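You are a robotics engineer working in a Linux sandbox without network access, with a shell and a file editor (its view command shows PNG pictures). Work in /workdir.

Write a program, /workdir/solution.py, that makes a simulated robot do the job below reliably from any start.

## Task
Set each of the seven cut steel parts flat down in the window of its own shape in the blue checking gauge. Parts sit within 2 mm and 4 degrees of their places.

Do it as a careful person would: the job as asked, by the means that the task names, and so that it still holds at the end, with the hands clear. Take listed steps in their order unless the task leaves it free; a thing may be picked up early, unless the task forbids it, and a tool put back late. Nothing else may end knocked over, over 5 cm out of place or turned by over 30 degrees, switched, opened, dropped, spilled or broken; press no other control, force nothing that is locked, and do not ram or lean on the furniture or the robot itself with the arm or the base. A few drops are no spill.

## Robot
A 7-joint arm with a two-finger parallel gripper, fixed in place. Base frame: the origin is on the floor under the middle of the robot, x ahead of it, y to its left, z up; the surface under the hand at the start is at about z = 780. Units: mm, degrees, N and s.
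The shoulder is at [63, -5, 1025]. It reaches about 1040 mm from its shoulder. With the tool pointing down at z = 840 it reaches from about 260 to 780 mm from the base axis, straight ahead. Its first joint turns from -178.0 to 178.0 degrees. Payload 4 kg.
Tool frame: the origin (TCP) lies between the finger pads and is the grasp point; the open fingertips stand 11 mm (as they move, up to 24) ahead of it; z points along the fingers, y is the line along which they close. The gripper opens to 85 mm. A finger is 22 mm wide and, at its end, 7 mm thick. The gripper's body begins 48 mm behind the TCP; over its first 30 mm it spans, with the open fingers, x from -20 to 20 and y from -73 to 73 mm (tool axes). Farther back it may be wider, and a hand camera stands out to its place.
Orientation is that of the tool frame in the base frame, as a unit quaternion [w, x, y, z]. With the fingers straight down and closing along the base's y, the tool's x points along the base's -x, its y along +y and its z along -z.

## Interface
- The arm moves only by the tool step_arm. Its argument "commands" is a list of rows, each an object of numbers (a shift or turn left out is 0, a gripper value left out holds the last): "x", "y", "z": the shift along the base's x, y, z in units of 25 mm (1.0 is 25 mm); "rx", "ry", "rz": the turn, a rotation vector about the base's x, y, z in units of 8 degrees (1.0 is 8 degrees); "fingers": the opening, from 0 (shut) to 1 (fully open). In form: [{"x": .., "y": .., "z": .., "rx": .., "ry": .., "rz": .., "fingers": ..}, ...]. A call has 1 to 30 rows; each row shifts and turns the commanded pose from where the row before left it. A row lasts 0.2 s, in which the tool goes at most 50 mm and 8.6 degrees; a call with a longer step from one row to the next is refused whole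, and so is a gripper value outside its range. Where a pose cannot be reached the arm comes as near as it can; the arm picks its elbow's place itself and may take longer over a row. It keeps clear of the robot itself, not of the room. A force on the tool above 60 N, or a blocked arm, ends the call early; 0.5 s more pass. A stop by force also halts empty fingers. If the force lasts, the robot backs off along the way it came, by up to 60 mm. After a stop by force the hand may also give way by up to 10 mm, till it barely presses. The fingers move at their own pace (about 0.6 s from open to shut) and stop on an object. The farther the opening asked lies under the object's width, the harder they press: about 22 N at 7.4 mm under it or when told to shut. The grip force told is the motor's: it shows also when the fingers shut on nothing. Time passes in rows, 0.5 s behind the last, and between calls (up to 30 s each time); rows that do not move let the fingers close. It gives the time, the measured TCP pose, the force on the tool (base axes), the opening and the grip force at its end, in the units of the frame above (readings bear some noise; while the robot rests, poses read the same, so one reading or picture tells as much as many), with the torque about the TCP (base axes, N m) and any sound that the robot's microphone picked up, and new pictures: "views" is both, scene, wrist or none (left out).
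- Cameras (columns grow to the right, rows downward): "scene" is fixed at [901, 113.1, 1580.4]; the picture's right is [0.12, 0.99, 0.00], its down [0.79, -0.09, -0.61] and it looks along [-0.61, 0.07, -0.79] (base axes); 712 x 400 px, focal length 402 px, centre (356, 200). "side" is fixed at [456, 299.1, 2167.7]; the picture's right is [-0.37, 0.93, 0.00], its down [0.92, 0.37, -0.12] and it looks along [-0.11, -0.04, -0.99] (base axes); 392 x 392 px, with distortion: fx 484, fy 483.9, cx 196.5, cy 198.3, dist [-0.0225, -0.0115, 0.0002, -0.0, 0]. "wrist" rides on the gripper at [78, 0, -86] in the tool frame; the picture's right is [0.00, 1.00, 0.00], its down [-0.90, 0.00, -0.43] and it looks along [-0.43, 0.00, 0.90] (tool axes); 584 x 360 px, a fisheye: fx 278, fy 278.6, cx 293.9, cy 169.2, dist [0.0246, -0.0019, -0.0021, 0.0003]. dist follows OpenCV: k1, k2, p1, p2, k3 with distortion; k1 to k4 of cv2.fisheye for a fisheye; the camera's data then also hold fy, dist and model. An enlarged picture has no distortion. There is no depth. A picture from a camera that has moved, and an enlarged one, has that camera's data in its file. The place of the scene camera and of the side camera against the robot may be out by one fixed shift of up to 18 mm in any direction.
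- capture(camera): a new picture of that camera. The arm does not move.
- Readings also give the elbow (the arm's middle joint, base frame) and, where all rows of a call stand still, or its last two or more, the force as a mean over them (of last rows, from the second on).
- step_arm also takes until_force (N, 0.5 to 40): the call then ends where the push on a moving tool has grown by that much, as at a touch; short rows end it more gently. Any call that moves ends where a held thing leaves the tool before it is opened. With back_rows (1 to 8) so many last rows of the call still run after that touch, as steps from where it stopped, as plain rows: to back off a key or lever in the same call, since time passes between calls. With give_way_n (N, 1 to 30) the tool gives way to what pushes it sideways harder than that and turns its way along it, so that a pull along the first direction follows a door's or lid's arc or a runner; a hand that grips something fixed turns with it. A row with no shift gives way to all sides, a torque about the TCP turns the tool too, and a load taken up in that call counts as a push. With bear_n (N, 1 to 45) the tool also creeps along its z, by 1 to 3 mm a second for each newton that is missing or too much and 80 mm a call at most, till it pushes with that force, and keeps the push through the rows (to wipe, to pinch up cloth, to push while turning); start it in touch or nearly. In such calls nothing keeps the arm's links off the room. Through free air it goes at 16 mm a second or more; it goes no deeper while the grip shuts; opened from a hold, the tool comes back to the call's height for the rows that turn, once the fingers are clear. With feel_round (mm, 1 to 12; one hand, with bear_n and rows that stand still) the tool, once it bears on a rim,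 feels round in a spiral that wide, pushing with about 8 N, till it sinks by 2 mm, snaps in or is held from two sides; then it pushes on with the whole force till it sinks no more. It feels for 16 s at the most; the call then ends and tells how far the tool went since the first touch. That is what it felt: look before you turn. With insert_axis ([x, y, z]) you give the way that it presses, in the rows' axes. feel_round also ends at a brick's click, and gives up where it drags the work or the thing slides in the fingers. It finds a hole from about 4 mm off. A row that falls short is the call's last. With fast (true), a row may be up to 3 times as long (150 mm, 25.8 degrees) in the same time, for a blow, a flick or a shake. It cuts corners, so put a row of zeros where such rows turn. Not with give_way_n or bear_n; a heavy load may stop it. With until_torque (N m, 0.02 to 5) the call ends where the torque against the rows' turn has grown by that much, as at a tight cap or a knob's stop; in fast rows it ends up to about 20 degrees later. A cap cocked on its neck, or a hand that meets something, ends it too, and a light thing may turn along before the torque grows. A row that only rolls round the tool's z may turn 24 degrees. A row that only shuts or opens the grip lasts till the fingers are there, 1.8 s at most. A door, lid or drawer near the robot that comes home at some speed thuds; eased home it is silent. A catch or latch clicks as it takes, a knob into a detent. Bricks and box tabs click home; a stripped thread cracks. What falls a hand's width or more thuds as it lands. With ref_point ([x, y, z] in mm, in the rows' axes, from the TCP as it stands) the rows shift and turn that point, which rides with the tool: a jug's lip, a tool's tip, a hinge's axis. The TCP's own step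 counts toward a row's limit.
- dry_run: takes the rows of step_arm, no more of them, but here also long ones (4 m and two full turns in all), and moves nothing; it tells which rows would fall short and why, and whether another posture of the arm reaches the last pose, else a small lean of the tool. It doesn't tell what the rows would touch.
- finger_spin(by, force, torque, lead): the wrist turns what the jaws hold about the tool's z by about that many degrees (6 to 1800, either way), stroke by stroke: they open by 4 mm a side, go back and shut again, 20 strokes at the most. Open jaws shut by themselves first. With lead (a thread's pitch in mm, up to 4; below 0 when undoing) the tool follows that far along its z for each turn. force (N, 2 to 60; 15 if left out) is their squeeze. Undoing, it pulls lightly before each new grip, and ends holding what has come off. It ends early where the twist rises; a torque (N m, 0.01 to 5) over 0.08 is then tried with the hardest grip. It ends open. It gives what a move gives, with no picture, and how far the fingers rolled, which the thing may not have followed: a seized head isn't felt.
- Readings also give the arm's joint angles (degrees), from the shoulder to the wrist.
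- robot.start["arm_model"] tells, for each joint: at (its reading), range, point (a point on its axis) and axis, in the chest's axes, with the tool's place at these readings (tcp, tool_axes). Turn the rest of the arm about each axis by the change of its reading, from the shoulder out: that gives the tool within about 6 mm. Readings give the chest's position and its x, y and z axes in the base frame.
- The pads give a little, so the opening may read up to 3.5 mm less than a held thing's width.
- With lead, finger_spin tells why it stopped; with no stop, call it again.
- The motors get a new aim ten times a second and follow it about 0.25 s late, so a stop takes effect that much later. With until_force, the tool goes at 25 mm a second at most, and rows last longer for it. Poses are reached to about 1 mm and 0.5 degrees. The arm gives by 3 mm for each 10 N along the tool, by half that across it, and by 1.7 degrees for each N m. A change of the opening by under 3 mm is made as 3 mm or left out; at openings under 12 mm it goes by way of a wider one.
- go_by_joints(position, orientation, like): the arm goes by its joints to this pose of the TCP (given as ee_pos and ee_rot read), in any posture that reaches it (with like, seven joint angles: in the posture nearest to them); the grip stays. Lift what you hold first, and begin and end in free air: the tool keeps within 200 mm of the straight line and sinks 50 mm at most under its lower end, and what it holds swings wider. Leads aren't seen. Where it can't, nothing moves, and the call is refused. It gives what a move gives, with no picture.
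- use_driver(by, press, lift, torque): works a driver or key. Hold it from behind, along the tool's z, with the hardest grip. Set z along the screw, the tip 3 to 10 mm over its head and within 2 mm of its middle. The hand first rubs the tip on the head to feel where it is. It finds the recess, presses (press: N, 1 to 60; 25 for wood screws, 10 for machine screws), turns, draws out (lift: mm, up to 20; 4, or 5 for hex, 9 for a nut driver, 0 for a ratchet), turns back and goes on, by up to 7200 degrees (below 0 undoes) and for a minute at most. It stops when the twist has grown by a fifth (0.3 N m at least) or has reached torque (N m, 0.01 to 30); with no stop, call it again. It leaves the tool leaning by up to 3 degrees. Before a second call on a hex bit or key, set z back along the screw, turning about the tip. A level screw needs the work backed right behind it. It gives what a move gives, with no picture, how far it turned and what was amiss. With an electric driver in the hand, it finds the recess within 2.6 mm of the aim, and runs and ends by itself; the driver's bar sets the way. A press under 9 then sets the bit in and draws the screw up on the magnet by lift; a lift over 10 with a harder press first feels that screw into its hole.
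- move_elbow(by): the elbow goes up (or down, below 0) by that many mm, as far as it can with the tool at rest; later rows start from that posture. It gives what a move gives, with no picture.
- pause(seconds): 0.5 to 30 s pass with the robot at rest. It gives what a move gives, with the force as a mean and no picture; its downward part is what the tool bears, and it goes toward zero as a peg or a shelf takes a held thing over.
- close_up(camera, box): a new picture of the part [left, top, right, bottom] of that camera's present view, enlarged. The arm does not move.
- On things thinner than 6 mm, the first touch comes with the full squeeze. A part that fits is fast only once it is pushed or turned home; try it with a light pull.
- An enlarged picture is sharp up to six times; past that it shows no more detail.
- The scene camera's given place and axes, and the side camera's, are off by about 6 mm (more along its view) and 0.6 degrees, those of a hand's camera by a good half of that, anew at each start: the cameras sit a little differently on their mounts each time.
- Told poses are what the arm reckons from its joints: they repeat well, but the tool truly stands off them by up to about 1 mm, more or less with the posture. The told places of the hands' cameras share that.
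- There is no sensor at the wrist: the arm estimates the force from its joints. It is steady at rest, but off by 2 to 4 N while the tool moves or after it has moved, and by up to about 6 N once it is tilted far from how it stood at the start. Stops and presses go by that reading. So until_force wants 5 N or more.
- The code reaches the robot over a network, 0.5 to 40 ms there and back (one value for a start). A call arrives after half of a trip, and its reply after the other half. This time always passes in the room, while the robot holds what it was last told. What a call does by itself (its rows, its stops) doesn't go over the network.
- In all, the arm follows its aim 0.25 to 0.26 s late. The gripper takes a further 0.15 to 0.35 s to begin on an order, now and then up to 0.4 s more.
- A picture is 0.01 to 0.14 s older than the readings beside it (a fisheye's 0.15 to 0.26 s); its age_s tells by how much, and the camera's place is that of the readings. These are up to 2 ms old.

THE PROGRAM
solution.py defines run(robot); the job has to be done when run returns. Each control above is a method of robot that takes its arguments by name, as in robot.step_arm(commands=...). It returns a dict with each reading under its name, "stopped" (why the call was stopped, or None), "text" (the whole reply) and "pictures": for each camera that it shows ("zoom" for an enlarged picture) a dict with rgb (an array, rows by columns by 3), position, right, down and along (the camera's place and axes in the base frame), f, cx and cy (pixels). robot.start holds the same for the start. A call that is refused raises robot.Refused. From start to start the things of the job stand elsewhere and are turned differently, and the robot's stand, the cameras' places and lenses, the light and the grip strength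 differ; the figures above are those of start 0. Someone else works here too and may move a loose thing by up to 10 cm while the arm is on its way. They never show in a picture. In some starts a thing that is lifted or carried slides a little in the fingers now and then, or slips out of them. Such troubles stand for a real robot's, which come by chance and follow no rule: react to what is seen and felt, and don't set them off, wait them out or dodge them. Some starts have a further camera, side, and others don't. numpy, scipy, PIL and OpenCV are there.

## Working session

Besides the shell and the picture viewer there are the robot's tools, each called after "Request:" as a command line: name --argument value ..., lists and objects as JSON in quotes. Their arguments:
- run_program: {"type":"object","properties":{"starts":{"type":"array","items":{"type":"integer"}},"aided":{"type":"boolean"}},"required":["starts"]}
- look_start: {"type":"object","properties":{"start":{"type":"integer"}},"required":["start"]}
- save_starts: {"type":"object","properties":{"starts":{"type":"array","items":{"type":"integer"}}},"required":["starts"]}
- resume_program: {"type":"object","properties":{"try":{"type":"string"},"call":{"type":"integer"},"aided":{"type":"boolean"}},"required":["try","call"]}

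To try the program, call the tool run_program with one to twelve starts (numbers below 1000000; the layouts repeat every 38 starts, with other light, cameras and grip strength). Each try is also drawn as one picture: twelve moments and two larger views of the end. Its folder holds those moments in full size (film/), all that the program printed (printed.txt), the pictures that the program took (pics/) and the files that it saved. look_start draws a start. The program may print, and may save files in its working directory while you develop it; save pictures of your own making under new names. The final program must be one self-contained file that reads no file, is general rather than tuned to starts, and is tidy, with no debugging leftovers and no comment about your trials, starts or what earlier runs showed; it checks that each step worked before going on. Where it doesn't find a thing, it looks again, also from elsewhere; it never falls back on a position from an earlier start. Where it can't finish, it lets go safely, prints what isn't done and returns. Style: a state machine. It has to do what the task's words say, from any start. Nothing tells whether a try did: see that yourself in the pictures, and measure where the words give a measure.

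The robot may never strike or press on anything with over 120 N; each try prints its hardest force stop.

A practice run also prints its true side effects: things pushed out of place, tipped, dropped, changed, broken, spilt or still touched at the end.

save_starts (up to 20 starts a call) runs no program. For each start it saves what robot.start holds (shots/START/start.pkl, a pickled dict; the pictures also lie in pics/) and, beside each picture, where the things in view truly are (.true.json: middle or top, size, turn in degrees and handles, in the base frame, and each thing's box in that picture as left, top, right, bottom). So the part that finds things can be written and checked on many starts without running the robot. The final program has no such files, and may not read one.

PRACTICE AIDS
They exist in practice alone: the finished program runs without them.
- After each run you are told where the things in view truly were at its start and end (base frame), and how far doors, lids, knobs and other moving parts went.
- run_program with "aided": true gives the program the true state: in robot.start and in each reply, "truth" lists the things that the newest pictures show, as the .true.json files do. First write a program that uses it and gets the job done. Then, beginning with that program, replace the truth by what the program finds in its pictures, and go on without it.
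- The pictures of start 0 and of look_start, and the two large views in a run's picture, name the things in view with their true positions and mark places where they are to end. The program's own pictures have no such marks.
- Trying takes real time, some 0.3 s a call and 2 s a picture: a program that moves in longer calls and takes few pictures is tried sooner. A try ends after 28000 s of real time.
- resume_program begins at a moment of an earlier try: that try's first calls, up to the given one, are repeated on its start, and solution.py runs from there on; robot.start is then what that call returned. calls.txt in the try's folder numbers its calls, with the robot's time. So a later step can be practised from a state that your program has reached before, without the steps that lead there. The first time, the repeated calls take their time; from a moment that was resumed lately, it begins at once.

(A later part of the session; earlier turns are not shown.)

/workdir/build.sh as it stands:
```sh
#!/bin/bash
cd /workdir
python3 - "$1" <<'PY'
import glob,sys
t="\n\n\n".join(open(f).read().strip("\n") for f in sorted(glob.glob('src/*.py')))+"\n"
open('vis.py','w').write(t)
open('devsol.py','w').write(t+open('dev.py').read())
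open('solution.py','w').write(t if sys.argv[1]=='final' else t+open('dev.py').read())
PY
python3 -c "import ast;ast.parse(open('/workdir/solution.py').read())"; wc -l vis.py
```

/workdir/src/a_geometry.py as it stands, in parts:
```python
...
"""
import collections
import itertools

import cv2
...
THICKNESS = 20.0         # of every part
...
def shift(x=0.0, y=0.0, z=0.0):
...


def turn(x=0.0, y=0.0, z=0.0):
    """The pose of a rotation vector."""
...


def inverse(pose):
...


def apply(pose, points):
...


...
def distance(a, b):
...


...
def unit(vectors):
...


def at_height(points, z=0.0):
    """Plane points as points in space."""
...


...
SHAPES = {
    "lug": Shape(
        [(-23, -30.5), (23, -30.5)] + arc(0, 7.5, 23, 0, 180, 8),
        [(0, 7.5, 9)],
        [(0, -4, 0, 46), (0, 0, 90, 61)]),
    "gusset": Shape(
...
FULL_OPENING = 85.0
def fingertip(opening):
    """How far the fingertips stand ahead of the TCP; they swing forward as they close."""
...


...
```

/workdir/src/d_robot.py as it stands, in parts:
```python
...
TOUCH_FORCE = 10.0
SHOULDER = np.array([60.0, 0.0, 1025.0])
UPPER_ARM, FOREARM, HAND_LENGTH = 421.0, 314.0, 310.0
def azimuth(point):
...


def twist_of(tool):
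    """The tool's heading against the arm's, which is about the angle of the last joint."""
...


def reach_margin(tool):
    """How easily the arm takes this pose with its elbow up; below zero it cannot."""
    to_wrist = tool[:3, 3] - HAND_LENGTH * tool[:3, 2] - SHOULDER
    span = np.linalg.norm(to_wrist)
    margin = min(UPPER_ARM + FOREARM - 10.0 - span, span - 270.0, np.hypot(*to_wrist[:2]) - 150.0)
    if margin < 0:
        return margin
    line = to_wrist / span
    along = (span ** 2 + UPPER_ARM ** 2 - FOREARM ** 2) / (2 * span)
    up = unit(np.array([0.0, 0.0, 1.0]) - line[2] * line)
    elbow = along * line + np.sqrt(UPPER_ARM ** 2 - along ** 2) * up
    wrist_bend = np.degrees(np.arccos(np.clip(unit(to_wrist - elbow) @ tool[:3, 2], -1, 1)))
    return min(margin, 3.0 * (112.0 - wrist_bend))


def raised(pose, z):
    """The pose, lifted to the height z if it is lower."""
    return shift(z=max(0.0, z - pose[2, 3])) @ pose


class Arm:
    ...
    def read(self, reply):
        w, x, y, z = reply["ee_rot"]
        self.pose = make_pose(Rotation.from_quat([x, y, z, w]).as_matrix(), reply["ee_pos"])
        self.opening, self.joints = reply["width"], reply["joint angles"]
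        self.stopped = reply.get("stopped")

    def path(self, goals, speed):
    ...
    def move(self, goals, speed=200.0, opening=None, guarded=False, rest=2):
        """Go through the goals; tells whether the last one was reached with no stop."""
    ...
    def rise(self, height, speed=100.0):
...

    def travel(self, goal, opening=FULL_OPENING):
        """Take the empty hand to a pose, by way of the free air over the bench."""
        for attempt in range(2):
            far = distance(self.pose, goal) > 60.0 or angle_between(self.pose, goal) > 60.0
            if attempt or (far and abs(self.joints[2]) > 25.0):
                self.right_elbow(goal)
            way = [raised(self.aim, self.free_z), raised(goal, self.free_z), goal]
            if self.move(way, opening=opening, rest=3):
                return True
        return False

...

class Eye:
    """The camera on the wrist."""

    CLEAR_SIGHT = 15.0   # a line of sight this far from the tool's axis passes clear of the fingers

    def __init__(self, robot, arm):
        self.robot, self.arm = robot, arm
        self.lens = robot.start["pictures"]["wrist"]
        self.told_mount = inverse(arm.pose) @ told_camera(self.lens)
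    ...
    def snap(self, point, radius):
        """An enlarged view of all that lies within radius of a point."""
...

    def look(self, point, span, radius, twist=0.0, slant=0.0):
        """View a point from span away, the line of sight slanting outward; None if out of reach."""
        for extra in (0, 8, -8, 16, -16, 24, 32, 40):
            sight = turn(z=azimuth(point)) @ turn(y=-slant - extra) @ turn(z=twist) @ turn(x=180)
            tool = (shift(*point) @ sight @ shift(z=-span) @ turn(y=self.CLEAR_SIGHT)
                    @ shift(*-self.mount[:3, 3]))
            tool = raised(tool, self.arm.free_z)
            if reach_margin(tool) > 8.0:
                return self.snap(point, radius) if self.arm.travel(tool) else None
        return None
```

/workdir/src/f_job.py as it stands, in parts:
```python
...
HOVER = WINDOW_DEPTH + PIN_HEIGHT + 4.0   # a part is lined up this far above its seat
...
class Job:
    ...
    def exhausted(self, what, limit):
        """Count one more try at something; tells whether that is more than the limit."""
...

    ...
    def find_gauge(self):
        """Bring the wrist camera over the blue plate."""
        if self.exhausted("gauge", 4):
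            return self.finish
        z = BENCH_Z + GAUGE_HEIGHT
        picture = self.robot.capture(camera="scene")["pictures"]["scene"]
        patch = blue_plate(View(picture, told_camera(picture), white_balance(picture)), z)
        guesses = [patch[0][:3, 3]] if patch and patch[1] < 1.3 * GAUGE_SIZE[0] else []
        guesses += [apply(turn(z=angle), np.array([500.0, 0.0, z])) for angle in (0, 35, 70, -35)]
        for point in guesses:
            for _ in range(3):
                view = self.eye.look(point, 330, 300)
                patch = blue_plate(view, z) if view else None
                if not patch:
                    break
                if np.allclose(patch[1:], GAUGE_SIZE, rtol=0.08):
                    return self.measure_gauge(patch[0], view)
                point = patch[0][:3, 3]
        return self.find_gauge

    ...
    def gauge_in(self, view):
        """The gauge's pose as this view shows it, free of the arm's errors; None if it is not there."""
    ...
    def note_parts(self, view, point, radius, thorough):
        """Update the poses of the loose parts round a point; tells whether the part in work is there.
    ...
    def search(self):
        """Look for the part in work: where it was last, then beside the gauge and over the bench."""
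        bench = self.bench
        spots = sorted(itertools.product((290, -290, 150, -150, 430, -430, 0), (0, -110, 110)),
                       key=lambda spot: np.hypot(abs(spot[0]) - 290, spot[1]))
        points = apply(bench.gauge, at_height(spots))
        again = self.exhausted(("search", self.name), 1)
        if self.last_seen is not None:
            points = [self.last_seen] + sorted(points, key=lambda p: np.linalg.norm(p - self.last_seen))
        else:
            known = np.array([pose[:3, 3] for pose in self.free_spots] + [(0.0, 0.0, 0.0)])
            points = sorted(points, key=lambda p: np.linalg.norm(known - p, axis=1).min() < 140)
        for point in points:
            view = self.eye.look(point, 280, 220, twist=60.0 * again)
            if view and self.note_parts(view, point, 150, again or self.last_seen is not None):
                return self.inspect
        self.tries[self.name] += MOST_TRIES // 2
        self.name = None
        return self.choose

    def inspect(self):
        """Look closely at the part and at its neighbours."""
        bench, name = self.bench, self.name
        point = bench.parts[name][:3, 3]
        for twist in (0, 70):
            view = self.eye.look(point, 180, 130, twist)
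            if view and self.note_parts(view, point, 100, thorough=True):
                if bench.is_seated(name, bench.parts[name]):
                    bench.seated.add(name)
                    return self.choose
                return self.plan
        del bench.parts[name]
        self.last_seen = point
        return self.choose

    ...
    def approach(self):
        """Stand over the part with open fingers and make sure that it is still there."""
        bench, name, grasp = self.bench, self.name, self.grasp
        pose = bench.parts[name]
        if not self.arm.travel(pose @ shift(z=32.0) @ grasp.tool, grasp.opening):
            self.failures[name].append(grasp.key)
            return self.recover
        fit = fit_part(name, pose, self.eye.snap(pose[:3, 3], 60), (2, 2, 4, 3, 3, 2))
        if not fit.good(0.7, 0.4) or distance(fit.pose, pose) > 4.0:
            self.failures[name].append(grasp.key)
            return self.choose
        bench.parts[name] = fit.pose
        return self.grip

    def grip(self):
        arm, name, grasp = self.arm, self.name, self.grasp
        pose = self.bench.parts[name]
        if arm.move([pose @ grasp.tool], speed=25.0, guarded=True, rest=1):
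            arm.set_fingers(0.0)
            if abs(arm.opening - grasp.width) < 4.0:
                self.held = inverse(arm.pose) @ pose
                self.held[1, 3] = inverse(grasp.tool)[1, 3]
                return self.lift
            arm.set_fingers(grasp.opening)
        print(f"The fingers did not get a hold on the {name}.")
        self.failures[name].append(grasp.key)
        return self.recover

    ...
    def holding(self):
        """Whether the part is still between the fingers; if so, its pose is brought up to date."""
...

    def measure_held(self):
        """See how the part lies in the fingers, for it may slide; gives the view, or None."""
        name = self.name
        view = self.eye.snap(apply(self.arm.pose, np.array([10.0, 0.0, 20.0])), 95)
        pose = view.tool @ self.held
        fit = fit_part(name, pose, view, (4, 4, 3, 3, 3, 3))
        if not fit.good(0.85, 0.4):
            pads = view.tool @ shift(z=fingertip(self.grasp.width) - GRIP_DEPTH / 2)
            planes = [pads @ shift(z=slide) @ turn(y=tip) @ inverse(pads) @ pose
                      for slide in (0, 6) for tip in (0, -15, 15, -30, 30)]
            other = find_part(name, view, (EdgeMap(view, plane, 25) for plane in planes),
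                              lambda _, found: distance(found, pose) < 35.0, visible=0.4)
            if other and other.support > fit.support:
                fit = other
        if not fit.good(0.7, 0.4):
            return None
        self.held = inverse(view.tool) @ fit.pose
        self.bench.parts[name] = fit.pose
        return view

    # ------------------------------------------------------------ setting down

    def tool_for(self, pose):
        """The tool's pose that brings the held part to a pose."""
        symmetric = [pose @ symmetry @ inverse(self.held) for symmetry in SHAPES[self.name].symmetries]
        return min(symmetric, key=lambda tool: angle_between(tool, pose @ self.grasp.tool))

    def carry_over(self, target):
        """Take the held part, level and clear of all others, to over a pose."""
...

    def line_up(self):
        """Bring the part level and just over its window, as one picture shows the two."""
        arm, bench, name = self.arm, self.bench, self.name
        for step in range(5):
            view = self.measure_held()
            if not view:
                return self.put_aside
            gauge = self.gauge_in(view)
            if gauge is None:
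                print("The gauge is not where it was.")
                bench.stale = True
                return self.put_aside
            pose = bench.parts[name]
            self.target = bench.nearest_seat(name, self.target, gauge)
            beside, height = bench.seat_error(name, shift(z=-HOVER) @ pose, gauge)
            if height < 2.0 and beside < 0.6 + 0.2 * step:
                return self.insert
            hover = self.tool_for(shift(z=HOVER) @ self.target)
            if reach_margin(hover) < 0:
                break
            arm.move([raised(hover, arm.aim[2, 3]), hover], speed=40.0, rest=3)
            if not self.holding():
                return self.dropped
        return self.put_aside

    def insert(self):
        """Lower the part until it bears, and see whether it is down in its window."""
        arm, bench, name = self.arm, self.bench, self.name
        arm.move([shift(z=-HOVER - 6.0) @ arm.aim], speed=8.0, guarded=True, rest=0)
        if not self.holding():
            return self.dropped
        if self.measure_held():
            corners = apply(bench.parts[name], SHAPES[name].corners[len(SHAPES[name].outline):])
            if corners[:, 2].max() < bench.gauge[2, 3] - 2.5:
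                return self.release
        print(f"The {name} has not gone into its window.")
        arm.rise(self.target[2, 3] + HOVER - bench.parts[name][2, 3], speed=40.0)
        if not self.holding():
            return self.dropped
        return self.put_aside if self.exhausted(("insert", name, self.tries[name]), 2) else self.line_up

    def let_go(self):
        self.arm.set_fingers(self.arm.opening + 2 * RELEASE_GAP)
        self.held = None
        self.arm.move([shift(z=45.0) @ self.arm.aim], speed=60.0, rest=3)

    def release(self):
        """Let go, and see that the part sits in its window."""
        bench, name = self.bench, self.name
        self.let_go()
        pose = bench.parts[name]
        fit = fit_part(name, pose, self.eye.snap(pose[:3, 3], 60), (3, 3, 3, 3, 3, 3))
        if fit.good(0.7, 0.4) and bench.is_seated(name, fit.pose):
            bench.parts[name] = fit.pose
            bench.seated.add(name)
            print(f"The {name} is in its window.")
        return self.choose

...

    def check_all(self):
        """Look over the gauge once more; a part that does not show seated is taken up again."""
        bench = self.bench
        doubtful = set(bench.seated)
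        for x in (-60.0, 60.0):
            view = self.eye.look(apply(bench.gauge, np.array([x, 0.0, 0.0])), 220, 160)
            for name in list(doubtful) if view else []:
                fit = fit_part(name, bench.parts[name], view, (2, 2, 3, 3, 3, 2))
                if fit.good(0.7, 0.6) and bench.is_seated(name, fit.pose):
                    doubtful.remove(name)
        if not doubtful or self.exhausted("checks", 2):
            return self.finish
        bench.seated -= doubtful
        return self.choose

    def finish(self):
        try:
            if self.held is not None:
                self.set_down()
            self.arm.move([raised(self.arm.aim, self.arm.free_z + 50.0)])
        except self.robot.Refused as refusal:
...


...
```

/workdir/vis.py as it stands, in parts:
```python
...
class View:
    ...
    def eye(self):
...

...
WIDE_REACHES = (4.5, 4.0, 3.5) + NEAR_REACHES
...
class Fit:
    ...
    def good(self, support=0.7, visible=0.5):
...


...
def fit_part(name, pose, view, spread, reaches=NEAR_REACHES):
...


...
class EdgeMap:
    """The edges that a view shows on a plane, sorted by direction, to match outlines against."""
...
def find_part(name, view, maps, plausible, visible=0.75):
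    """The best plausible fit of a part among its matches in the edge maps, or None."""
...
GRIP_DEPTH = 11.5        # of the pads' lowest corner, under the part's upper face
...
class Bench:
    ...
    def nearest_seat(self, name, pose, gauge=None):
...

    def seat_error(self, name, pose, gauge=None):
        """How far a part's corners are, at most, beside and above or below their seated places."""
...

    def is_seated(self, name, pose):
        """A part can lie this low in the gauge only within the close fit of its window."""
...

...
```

Request:
resume_program --try "008_start0" --call 126

```text
start 0: the program ran to its end; ended at 340 s after 75 calls; force stops 0; side effects: cut tee is still touched; picture: runs/009_start0/film.png
truly, at the start (base frame, mm): cut lug middle [559.0, 123.0, 795.0], turned -143.0 degrees; cut gusset middle [112.0, 462.0, 795.0], turned 20.0 degrees; cut angle middle [563.0, 5.0, 795.0], turned 154.0 degrees; cut tee middle [280.0, 496.0, 795.0], turned -50.0 degrees; cut flange middle [632.0, 66.0, 795.0], turned 124.0 degrees; cut link middle [185.0, 402.0, 795.0], turned 132.0 degrees; cut fork middle [190.0, 559.0, 795.0], turned 0.0 degrees; checking gauge middle [406.0, 294.0, 792.0], turned -45.0 degrees; sanding block middle [601.0, 347.0, 795.0], turned -53.0 degrees; wide parts board middle [214.0, 488.0, 782.0], turned -45.0 degrees
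truly, at the end (base frame, mm): cut lug middle [365.0, 400.0, 803.0], turned 135.0 degrees; cut gusset middle [419.0, 346.0, 803.0], turned -45.0 degrees; cut angle middle [563.0, 5.0, 795.0], turned 154.0 degrees; cut tee middle [442.0, 194.0, 819.0], turned -155.0 degrees; cut flange middle [308.0, 331.0, 803.0], turned -165.0 degrees; cut link middle [185.0, 402.0, 795.0], turned 132.0 degrees; cut fork middle [514.0, 252.0, 803.0], turned -45.0 degrees; checking gauge middle [406.0, 294.0, 792.0], turned -45.0 degrees; narrow parts board middle [622.0, 96.0, 782.0], turned -52.0 degrees; sanding block middle [601.0, 347.0, 795.0], turned -53.0 degrees; marker pen middle [725.0, 216.0, 789.0], turned -33.0 degrees; tape measure middle [739.0, 25.0, 813.0], turned 35.0 degrees; wire brush middle [420.0, 535.0, 794.0], turned 128.0 degrees; wide parts board middle [214.0, 488.0, 782.0], turned -45.0 degrees; near right strap middle [683.0, 572.0, 805.0], turned to -0.0 degrees (shut 0.0, open 50.0)
truly, parts that move: near right strap turns from 0 (shut) to 50 (open) degrees: -0 at the start, -0 to -0 on the way, -0 at the end; near left strap turns from 0 (shut) to 50 (open) degrees: 0 at the start, 0 to 0 on the way, 0 at the end
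w 22.0 stopped in row 13:
1 0 8 False from [1.  0.6 0.4] to [ 1.3 -0.2 13.1] [ 0.  -0.   0.1] w 22.0 stopped in row 14:
-1 0 8 False from [-1.1  0.3  0.2] to [-0.5  0.7  7.2] [-0.1 -0.5  0.2] w 22.0 stopped in row 9: 
0 1 8 False from [ 0.1  1.  -0.4] to [ 1.   0.6 13.1] [ 0.  -0.   0.1] w 22.0 stopped in row 13:
0 -1 8 False from [-0.6 -0.3 -0.3] to [-0.4 -0.8  7.1] [-0.1  0.1  0.1] w 22.0 stopped in row 9: 
2 0 8 False from [2.5 0.1 0.1] to [ 2.2  0.2 12.7] [-0.1  0.1  0.1] w 22.0 stopped in row 13:
-2 0 8 False from [-1.8 -0.4  0.4] to [-1.7  0.   7.2] [-0.1  0.1  0.1] w 22.0 stopped in row 9: 
0 2 8 False from [ 0.2  2.5 -0.1] to [ 1.   0.9 12.8] [ 0.6  0.  -0.1] w 22.0 stopped in row 13:
0 -2 8 False from [-0.9 -1.4  0.2] to [-0.7 -1.6  6.8] [-0.  -0.3 -0.3] w 22.0 stopped in row 9: 
0 0 20 False from [ 0.4 -0.3  0.4] to [ 1.1 -0.1 13. ] [-0.3  0.2  0.3] w 22.0 stopped in row 6: 
0 0 20 False from [-0.5 -0.   0.2] to [ 1.2  0.  13.2] [-0.1 -0.4 -0.3] w 22.0 stopped in row 6: 
1 0 20 False from [ 0.5  0.3 -0.2] to [ 0.9  0.  13.3] [-0.1 -0.1  0.2] w 22.0 stopped in row 6: 
-1 0 20 False from [-1.8 -0.3 -0.2] to [-0.5 -0.2  7.3] [ 0.3  0.3 -0.3] w 22.0 stopped in row 5: 
0 1 20 False from [-0.4  0.4  0. ] to [-0.1  0.7  7.4] [-0.2 -0.   0.3] w 22.0 stopped in row 5: 
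0 -1 20 False from [ 0.7 -0.9  0.3] to [ 1.  -0.1 13.6] [-0.1 -0.2 -0.1] w 22.0 stopped in row 6: 
2 0 20 False from [ 2.2 -0.4 -0.2] to [ 1.7 -0.2 13.5] [-0.  -0.  -0.3] w 22.0 stopped in row 6: 
-2 0 20 False from [-1.8 -0.4  0.3] to [-1.8 -0.1  7.6] [0.3 0.1 0.3] w 22.0 stopped in row 5: 
0 2 20 False from [ 0.2  1.9 -0.1] to [0.6 2.2 7.7] [-0.4 -0.2 -0.2] w 22.0 stopped in row 5: 
0 -2 20 False from [ 0.3 -1.9 -0.3] to [ 0.1 -2.   7.8] [0.2 0.1 0.1] w 22.0 stopped in row 5: 
0 0 0 True from [-0.6  0.3 -0.1] to [ 2.2  1.1 14.4] [ 0.7 -0.6 -0.1] w 22.0 
2 0 0 True from [ 1.5 -0.4 -0.2] to [ 0.5  0.9 15.5] [0.1 1.3 0.3] w 22.0 
-2 0 0 True from [-2.  -0.8 -0.5] to [ 1.1 -0.4 15.8] [-0.3  0.3  0.1] w 22.0 stopped in row 2: it sank and bears again, or is held from two sides; the commanded pose is now the measured one
0 2 0 True from [-0.2  1.3  0.1] to [ 0.9  0.8 15.6] [-0.   0.2  0.1] w 22.0 stopped in row 2: it sank and bears again, or is held from two sides; the commanded pose is now the measured one
0 -2 0 True from [-0.3 -1.8  0. ] to [ 1.   0.7 15.9] [-0.1  0.1  0.1] w 22.0 stopped in row 2: it sank and bears again, or is held from two sides; the commanded pose is now the measured one
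```

```bash
cd /workdir && python3 - <<'EOF'
d=open('src/d_robot.py').read()
old=d[d.index("def reach_margin"):d.index("def raised")]
new='''def wrist_of(tool):
    return tool[:3, 3] - HAND_LENGTH * tool[:3, 2]


def highest_elbow(wrist):
    span = min(np.linalg.norm(wrist - SHOULDER), UPPER_ARM + FOREARM - 0.1)
    line = unit(wrist - SHOULDER)
    along = (span ** 2 + UPPER_ARM ** 2 - FOREARM ** 2) / (2 * span)
    up = unit(np.array([0.0, 0.0, 1.0]) - line[2] * line)
    return SHOULDER + along * line + np.sqrt(UPPER_ARM ** 2 - along ** 2) * up


def reach_margin(tool):
    """How easily the arm takes this pose with its elbow up; below zero it cannot."""
    wrist = wrist_of(tool)
    span, out = np.linalg.norm(wrist - SHOULDER), np.linalg.norm((wrist - SHOULDER)[:2])
    margin = min(UPPER_ARM + FOREARM - 10.0 - span, span - 270.0, out - 150.0)
    if margin < 0:
        return margin
    bend = np.degrees(np.arccos(np.clip(unit(wrist - highest_elbow(wrist)) @ tool[:3, 2], -1, 1)))
    return min(margin, 3.0 * (112.0 - bend))


'''
d=d.replace(old,new)
d=d.replace('''        self.stopped = reply.get("stopped")
''','''        self.elbow, self.stopped = np.array(reply["elbow"], float), reply.get("stopped")
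''')
old=d[d.index("    def travel("):d.index("class Eye")]
new='''    def feel_round(self, radius):
        """Bear down lightly and feel round in a spiral until the held part sinks."""
        self.read(self.robot.step_arm(commands=[{}, {}], bear_n=TOUCH_FORCE, feel_round=radius,
                                      insert_axis=[0, 0, -1]))
        self.aim = self.pose

    def travel(self, goal, opening=FULL_OPENING):
        """Take the empty hand to a pose, by way of the free air over the bench."""
        for again in (False, True):
            if again:
                self.change_posture(goal)
            elif np.linalg.norm(self.elbow - highest_elbow(wrist_of(self.pose))) > 120.0:
                self.read(self.robot.move_elbow(by=200))
            way = [raised(self.aim, self.free_z), raised(goal, self.free_z), goal]
            if self.move(way, opening=opening, rest=3):
                return True
        return False

    def change_posture(self, goal):
        """Go high over the goal in the arm's plain posture, with the elbow up."""
        high = self.free_z + 55.0
        self.move([raised(self.aim, high)])
        over = raised(goal, high)
        x, y, z, w = Rotation.from_matrix(over[:3, :3]).as_quat().tolist()
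        like = [azimuth(over[:3, 3]), 30, 0, 90, 0, 60, float(np.clip(twist_of(over), -170, 170))]
        with contextlib.suppress(self.robot.Refused):
            self.read(self.robot.go_by_joints(position=over[:3, 3].tolist(),
                                              orientation=[w, x, y, z], like=like))
            self.aim = self.pose


'''
d=d.replace(old,new)
d=d.replace("twist=0.0, slant=0.0):","twist=0.0, slant=-15.0):").replace("for extra in (0, 8, -8, 16, -16, 24, 32, 40):","for extra in (0, 8, -8, 16, -16, 24, 32, 40, 48):")
open('src/d_robot.py','w').write(d)
a=open('src/a_geometry.py').read()
a=a.replace("import collections\n","import collections\nimport contextlib\n")
open('src/a_geometry.py','w').write(a)

f=open('src/f_job.py').read()
f=f.replace("view = self.eye.look(point, 330, 300)","view = self.eye.look(point, 330, 300, slant=0.0)")
f=f.replace("view = self.eye.look(point, 280, 220, twist=60.0 * again)","view = self.eye.look(point, 280, 220, twist=60.0 * again, slant=0.0)")
f=f.replace('''            view = self.eye.look(point, 180, 130, twist)
            if view and self.note_parts(view, point, 100, thorough=True):
                if bench.is_seated(name, bench.parts[name]):
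                    bench.seated.add(name)
                    return self.choose
                return self.plan
''','''            view = self.eye.look(point, 170, 110, twist)
            if view and self.note_parts(view, point, 100, thorough=True):
                return self.plan
''')
f=f.replace('''        fit = fit_part(name, pose, self.eye.snap(pose[:3, 3], 60), (2, 2, 4, 3, 3, 2))
        if not fit.good(0.7, 0.4) or distance(fit.pose, pose) > 4.0:
            self.failures[name].append(grasp.key)
            return self.choose
        bench.parts[name] = fit.pose
        return self.grip
''','''        fit = fit_part(name, pose, self.eye.snap(pose[:3, 3], 55), (6, 6, 4, 4, 4, 4), WIDE_REACHES)
        if not fit.good(0.7, 0.4) or distance(fit.pose, pose) > 8.0:
            self.failures[name].append(grasp.key)
            return self.choose
        bench.parts[name] = fit.pose
        if bench.is_seated(name, fit.pose):
            bench.seated.add(name)
            return self.choose
        return self.grip
''')
f=f.replace('''        if arm.move([pose @ grasp.tool], speed=25.0, guarded=True, rest=1):''','''        way = [pose @ shift(z=GRIP_DEPTH + 8.0) @ grasp.tool, pose @ grasp.tool]
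        if arm.move(way, speed=25.0, guarded=True, rest=1):''')
old=f[f.index("    def measure_held"):f.index("    # ------------------------------------------------------------ setting down")]
new='''    def measure_held(self):
        """See how the part lies in the fingers, for it may slide; tells whether it was made out."""
        name = self.name
        view = self.eye.snap((self.arm.pose @ self.held)[:3, 3], 52)
        pose = view.tool @ self.held
        fit = fit_part(name, pose, view, (4, 4, 3, 3, 3, 3))
        if not fit.good(0.8, 0.4):
            pads = view.tool @ shift(z=fingertip(self.grasp.width) - GRIP_DEPTH / 2)
            planes = [pads @ shift(z=slide) @ turn(y=tip) @ inverse(pads) @ pose
                      for slide in (0, 6) for tip in (0, -15, 15, -30, 30)]
            other = find_part(name, view, (EdgeMap(view, plane, 25) for plane in planes),
                              lambda _, found: distance(found, pose) < 35.0, visible=0.4)
            if other and other.support > fit.support:
                fit = other
        if fit.good(0.7, 0.4):
            self.held = inverse(view.tool) @ fit.pose
            self.bench.parts[name] = fit.pose
        return fit.good(0.7, 0.4)

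'''
f=f.replace(old,new)
old=f[f.index("    def line_up"):f.index("    def let_go")]
new='''    def line_up(self):
        """Bring the part level and just over its window, as the camera sees the two."""
        arm, bench, name = self.arm, self.bench, self.name
        gauge = self.gauge_in(self.eye.snap(self.target[:3, 3], 130))
        if gauge is None:
            print("The gauge is not where it was.")
            bench.stale = True
            return self.put_aside
        self.target = bench.nearest_seat(name, self.target, gauge)
        for step in range(5):
            if not self.measure_held():
                break
            beside, height = bench.seat_error(name, shift(z=-HOVER) @ bench.parts[name], gauge)
            if height < 2.0 and beside < 0.6 + 0.2 * step:
                return self.insert
            hover = self.tool_for(shift(z=HOVER) @ self.target)
            if reach_margin(hover) < 0:
                break
            arm.move([raised(hover, arm.aim[2, 3]), hover], speed=40.0, rest=3)
            if not self.holding():
                return self.dropped
        return self.put_aside

    def insert(self):
        """Lower the part until it bears; if that is on the rim, feel for the window."""
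        arm, bench, name = self.arm, self.bench, self.name
        for feeling in (False, True):
            if feeling:
                arm.feel_round(3)
            else:
                arm.move([shift(z=-HOVER - 6.0) @ arm.aim], speed=10.0, guarded=True, rest=0)
            if not self.holding():
                return self.dropped
            if self.measure_held():
                underside = apply(bench.parts[name], at_height(SHAPES[name].outline, -THICKNESS))
                if underside[:, 2].max() < bench.gauge[2, 3] - 2.0:
                    return self.release
        print(f"The {name} has not gone into its window.")
        arm.rise(self.target[2, 3] + HOVER - bench.parts[name][2, 3], speed=40.0)
        if not self.holding():
            return self.dropped
        return self.put_aside if self.exhausted(("insert", name, self.tries[name]), 1) else self.line_up

'''
f=f.replace(old,new)
f=f.replace("self.eye.snap(pose[:3, 3], 60), (3, 3, 3, 3, 3, 3))","self.eye.snap(pose[:3, 3], 55), (3, 3, 3, 3, 3, 3))")
old=f[f.index("    def check_all"):f.index("    def finish")]
new='''    def check_all(self):
        """Look over the gauge once more; a part that has stirred since is looked at closely."""
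        bench = self.bench
        doubtful = set(bench.seated)
        for x in (-70.0, 70.0):
            view = self.eye.look(apply(bench.gauge, np.array([x, 0.0, 0.0])), 220, 140, slant=-25.0)
            for name in list(doubtful) if view else []:
                fit = fit_part(name, bench.parts[name], view, (0.1, 0.1, 3, 3, 3, 0.1))
                if fit.good(0.75, 0.6) and bench.seat_error(name, fit.pose)[0] < 2.2:
                    doubtful.remove(name)
        if not doubtful or self.exhausted("checks", 1):
            return self.finish
        bench.seated -= doubtful
        return self.choose

'''
f=f.replace(old,new)
open('src/f_job.py','w').write(f)
EOF
./build.sh dev
```

```text
1266 vis.py
```

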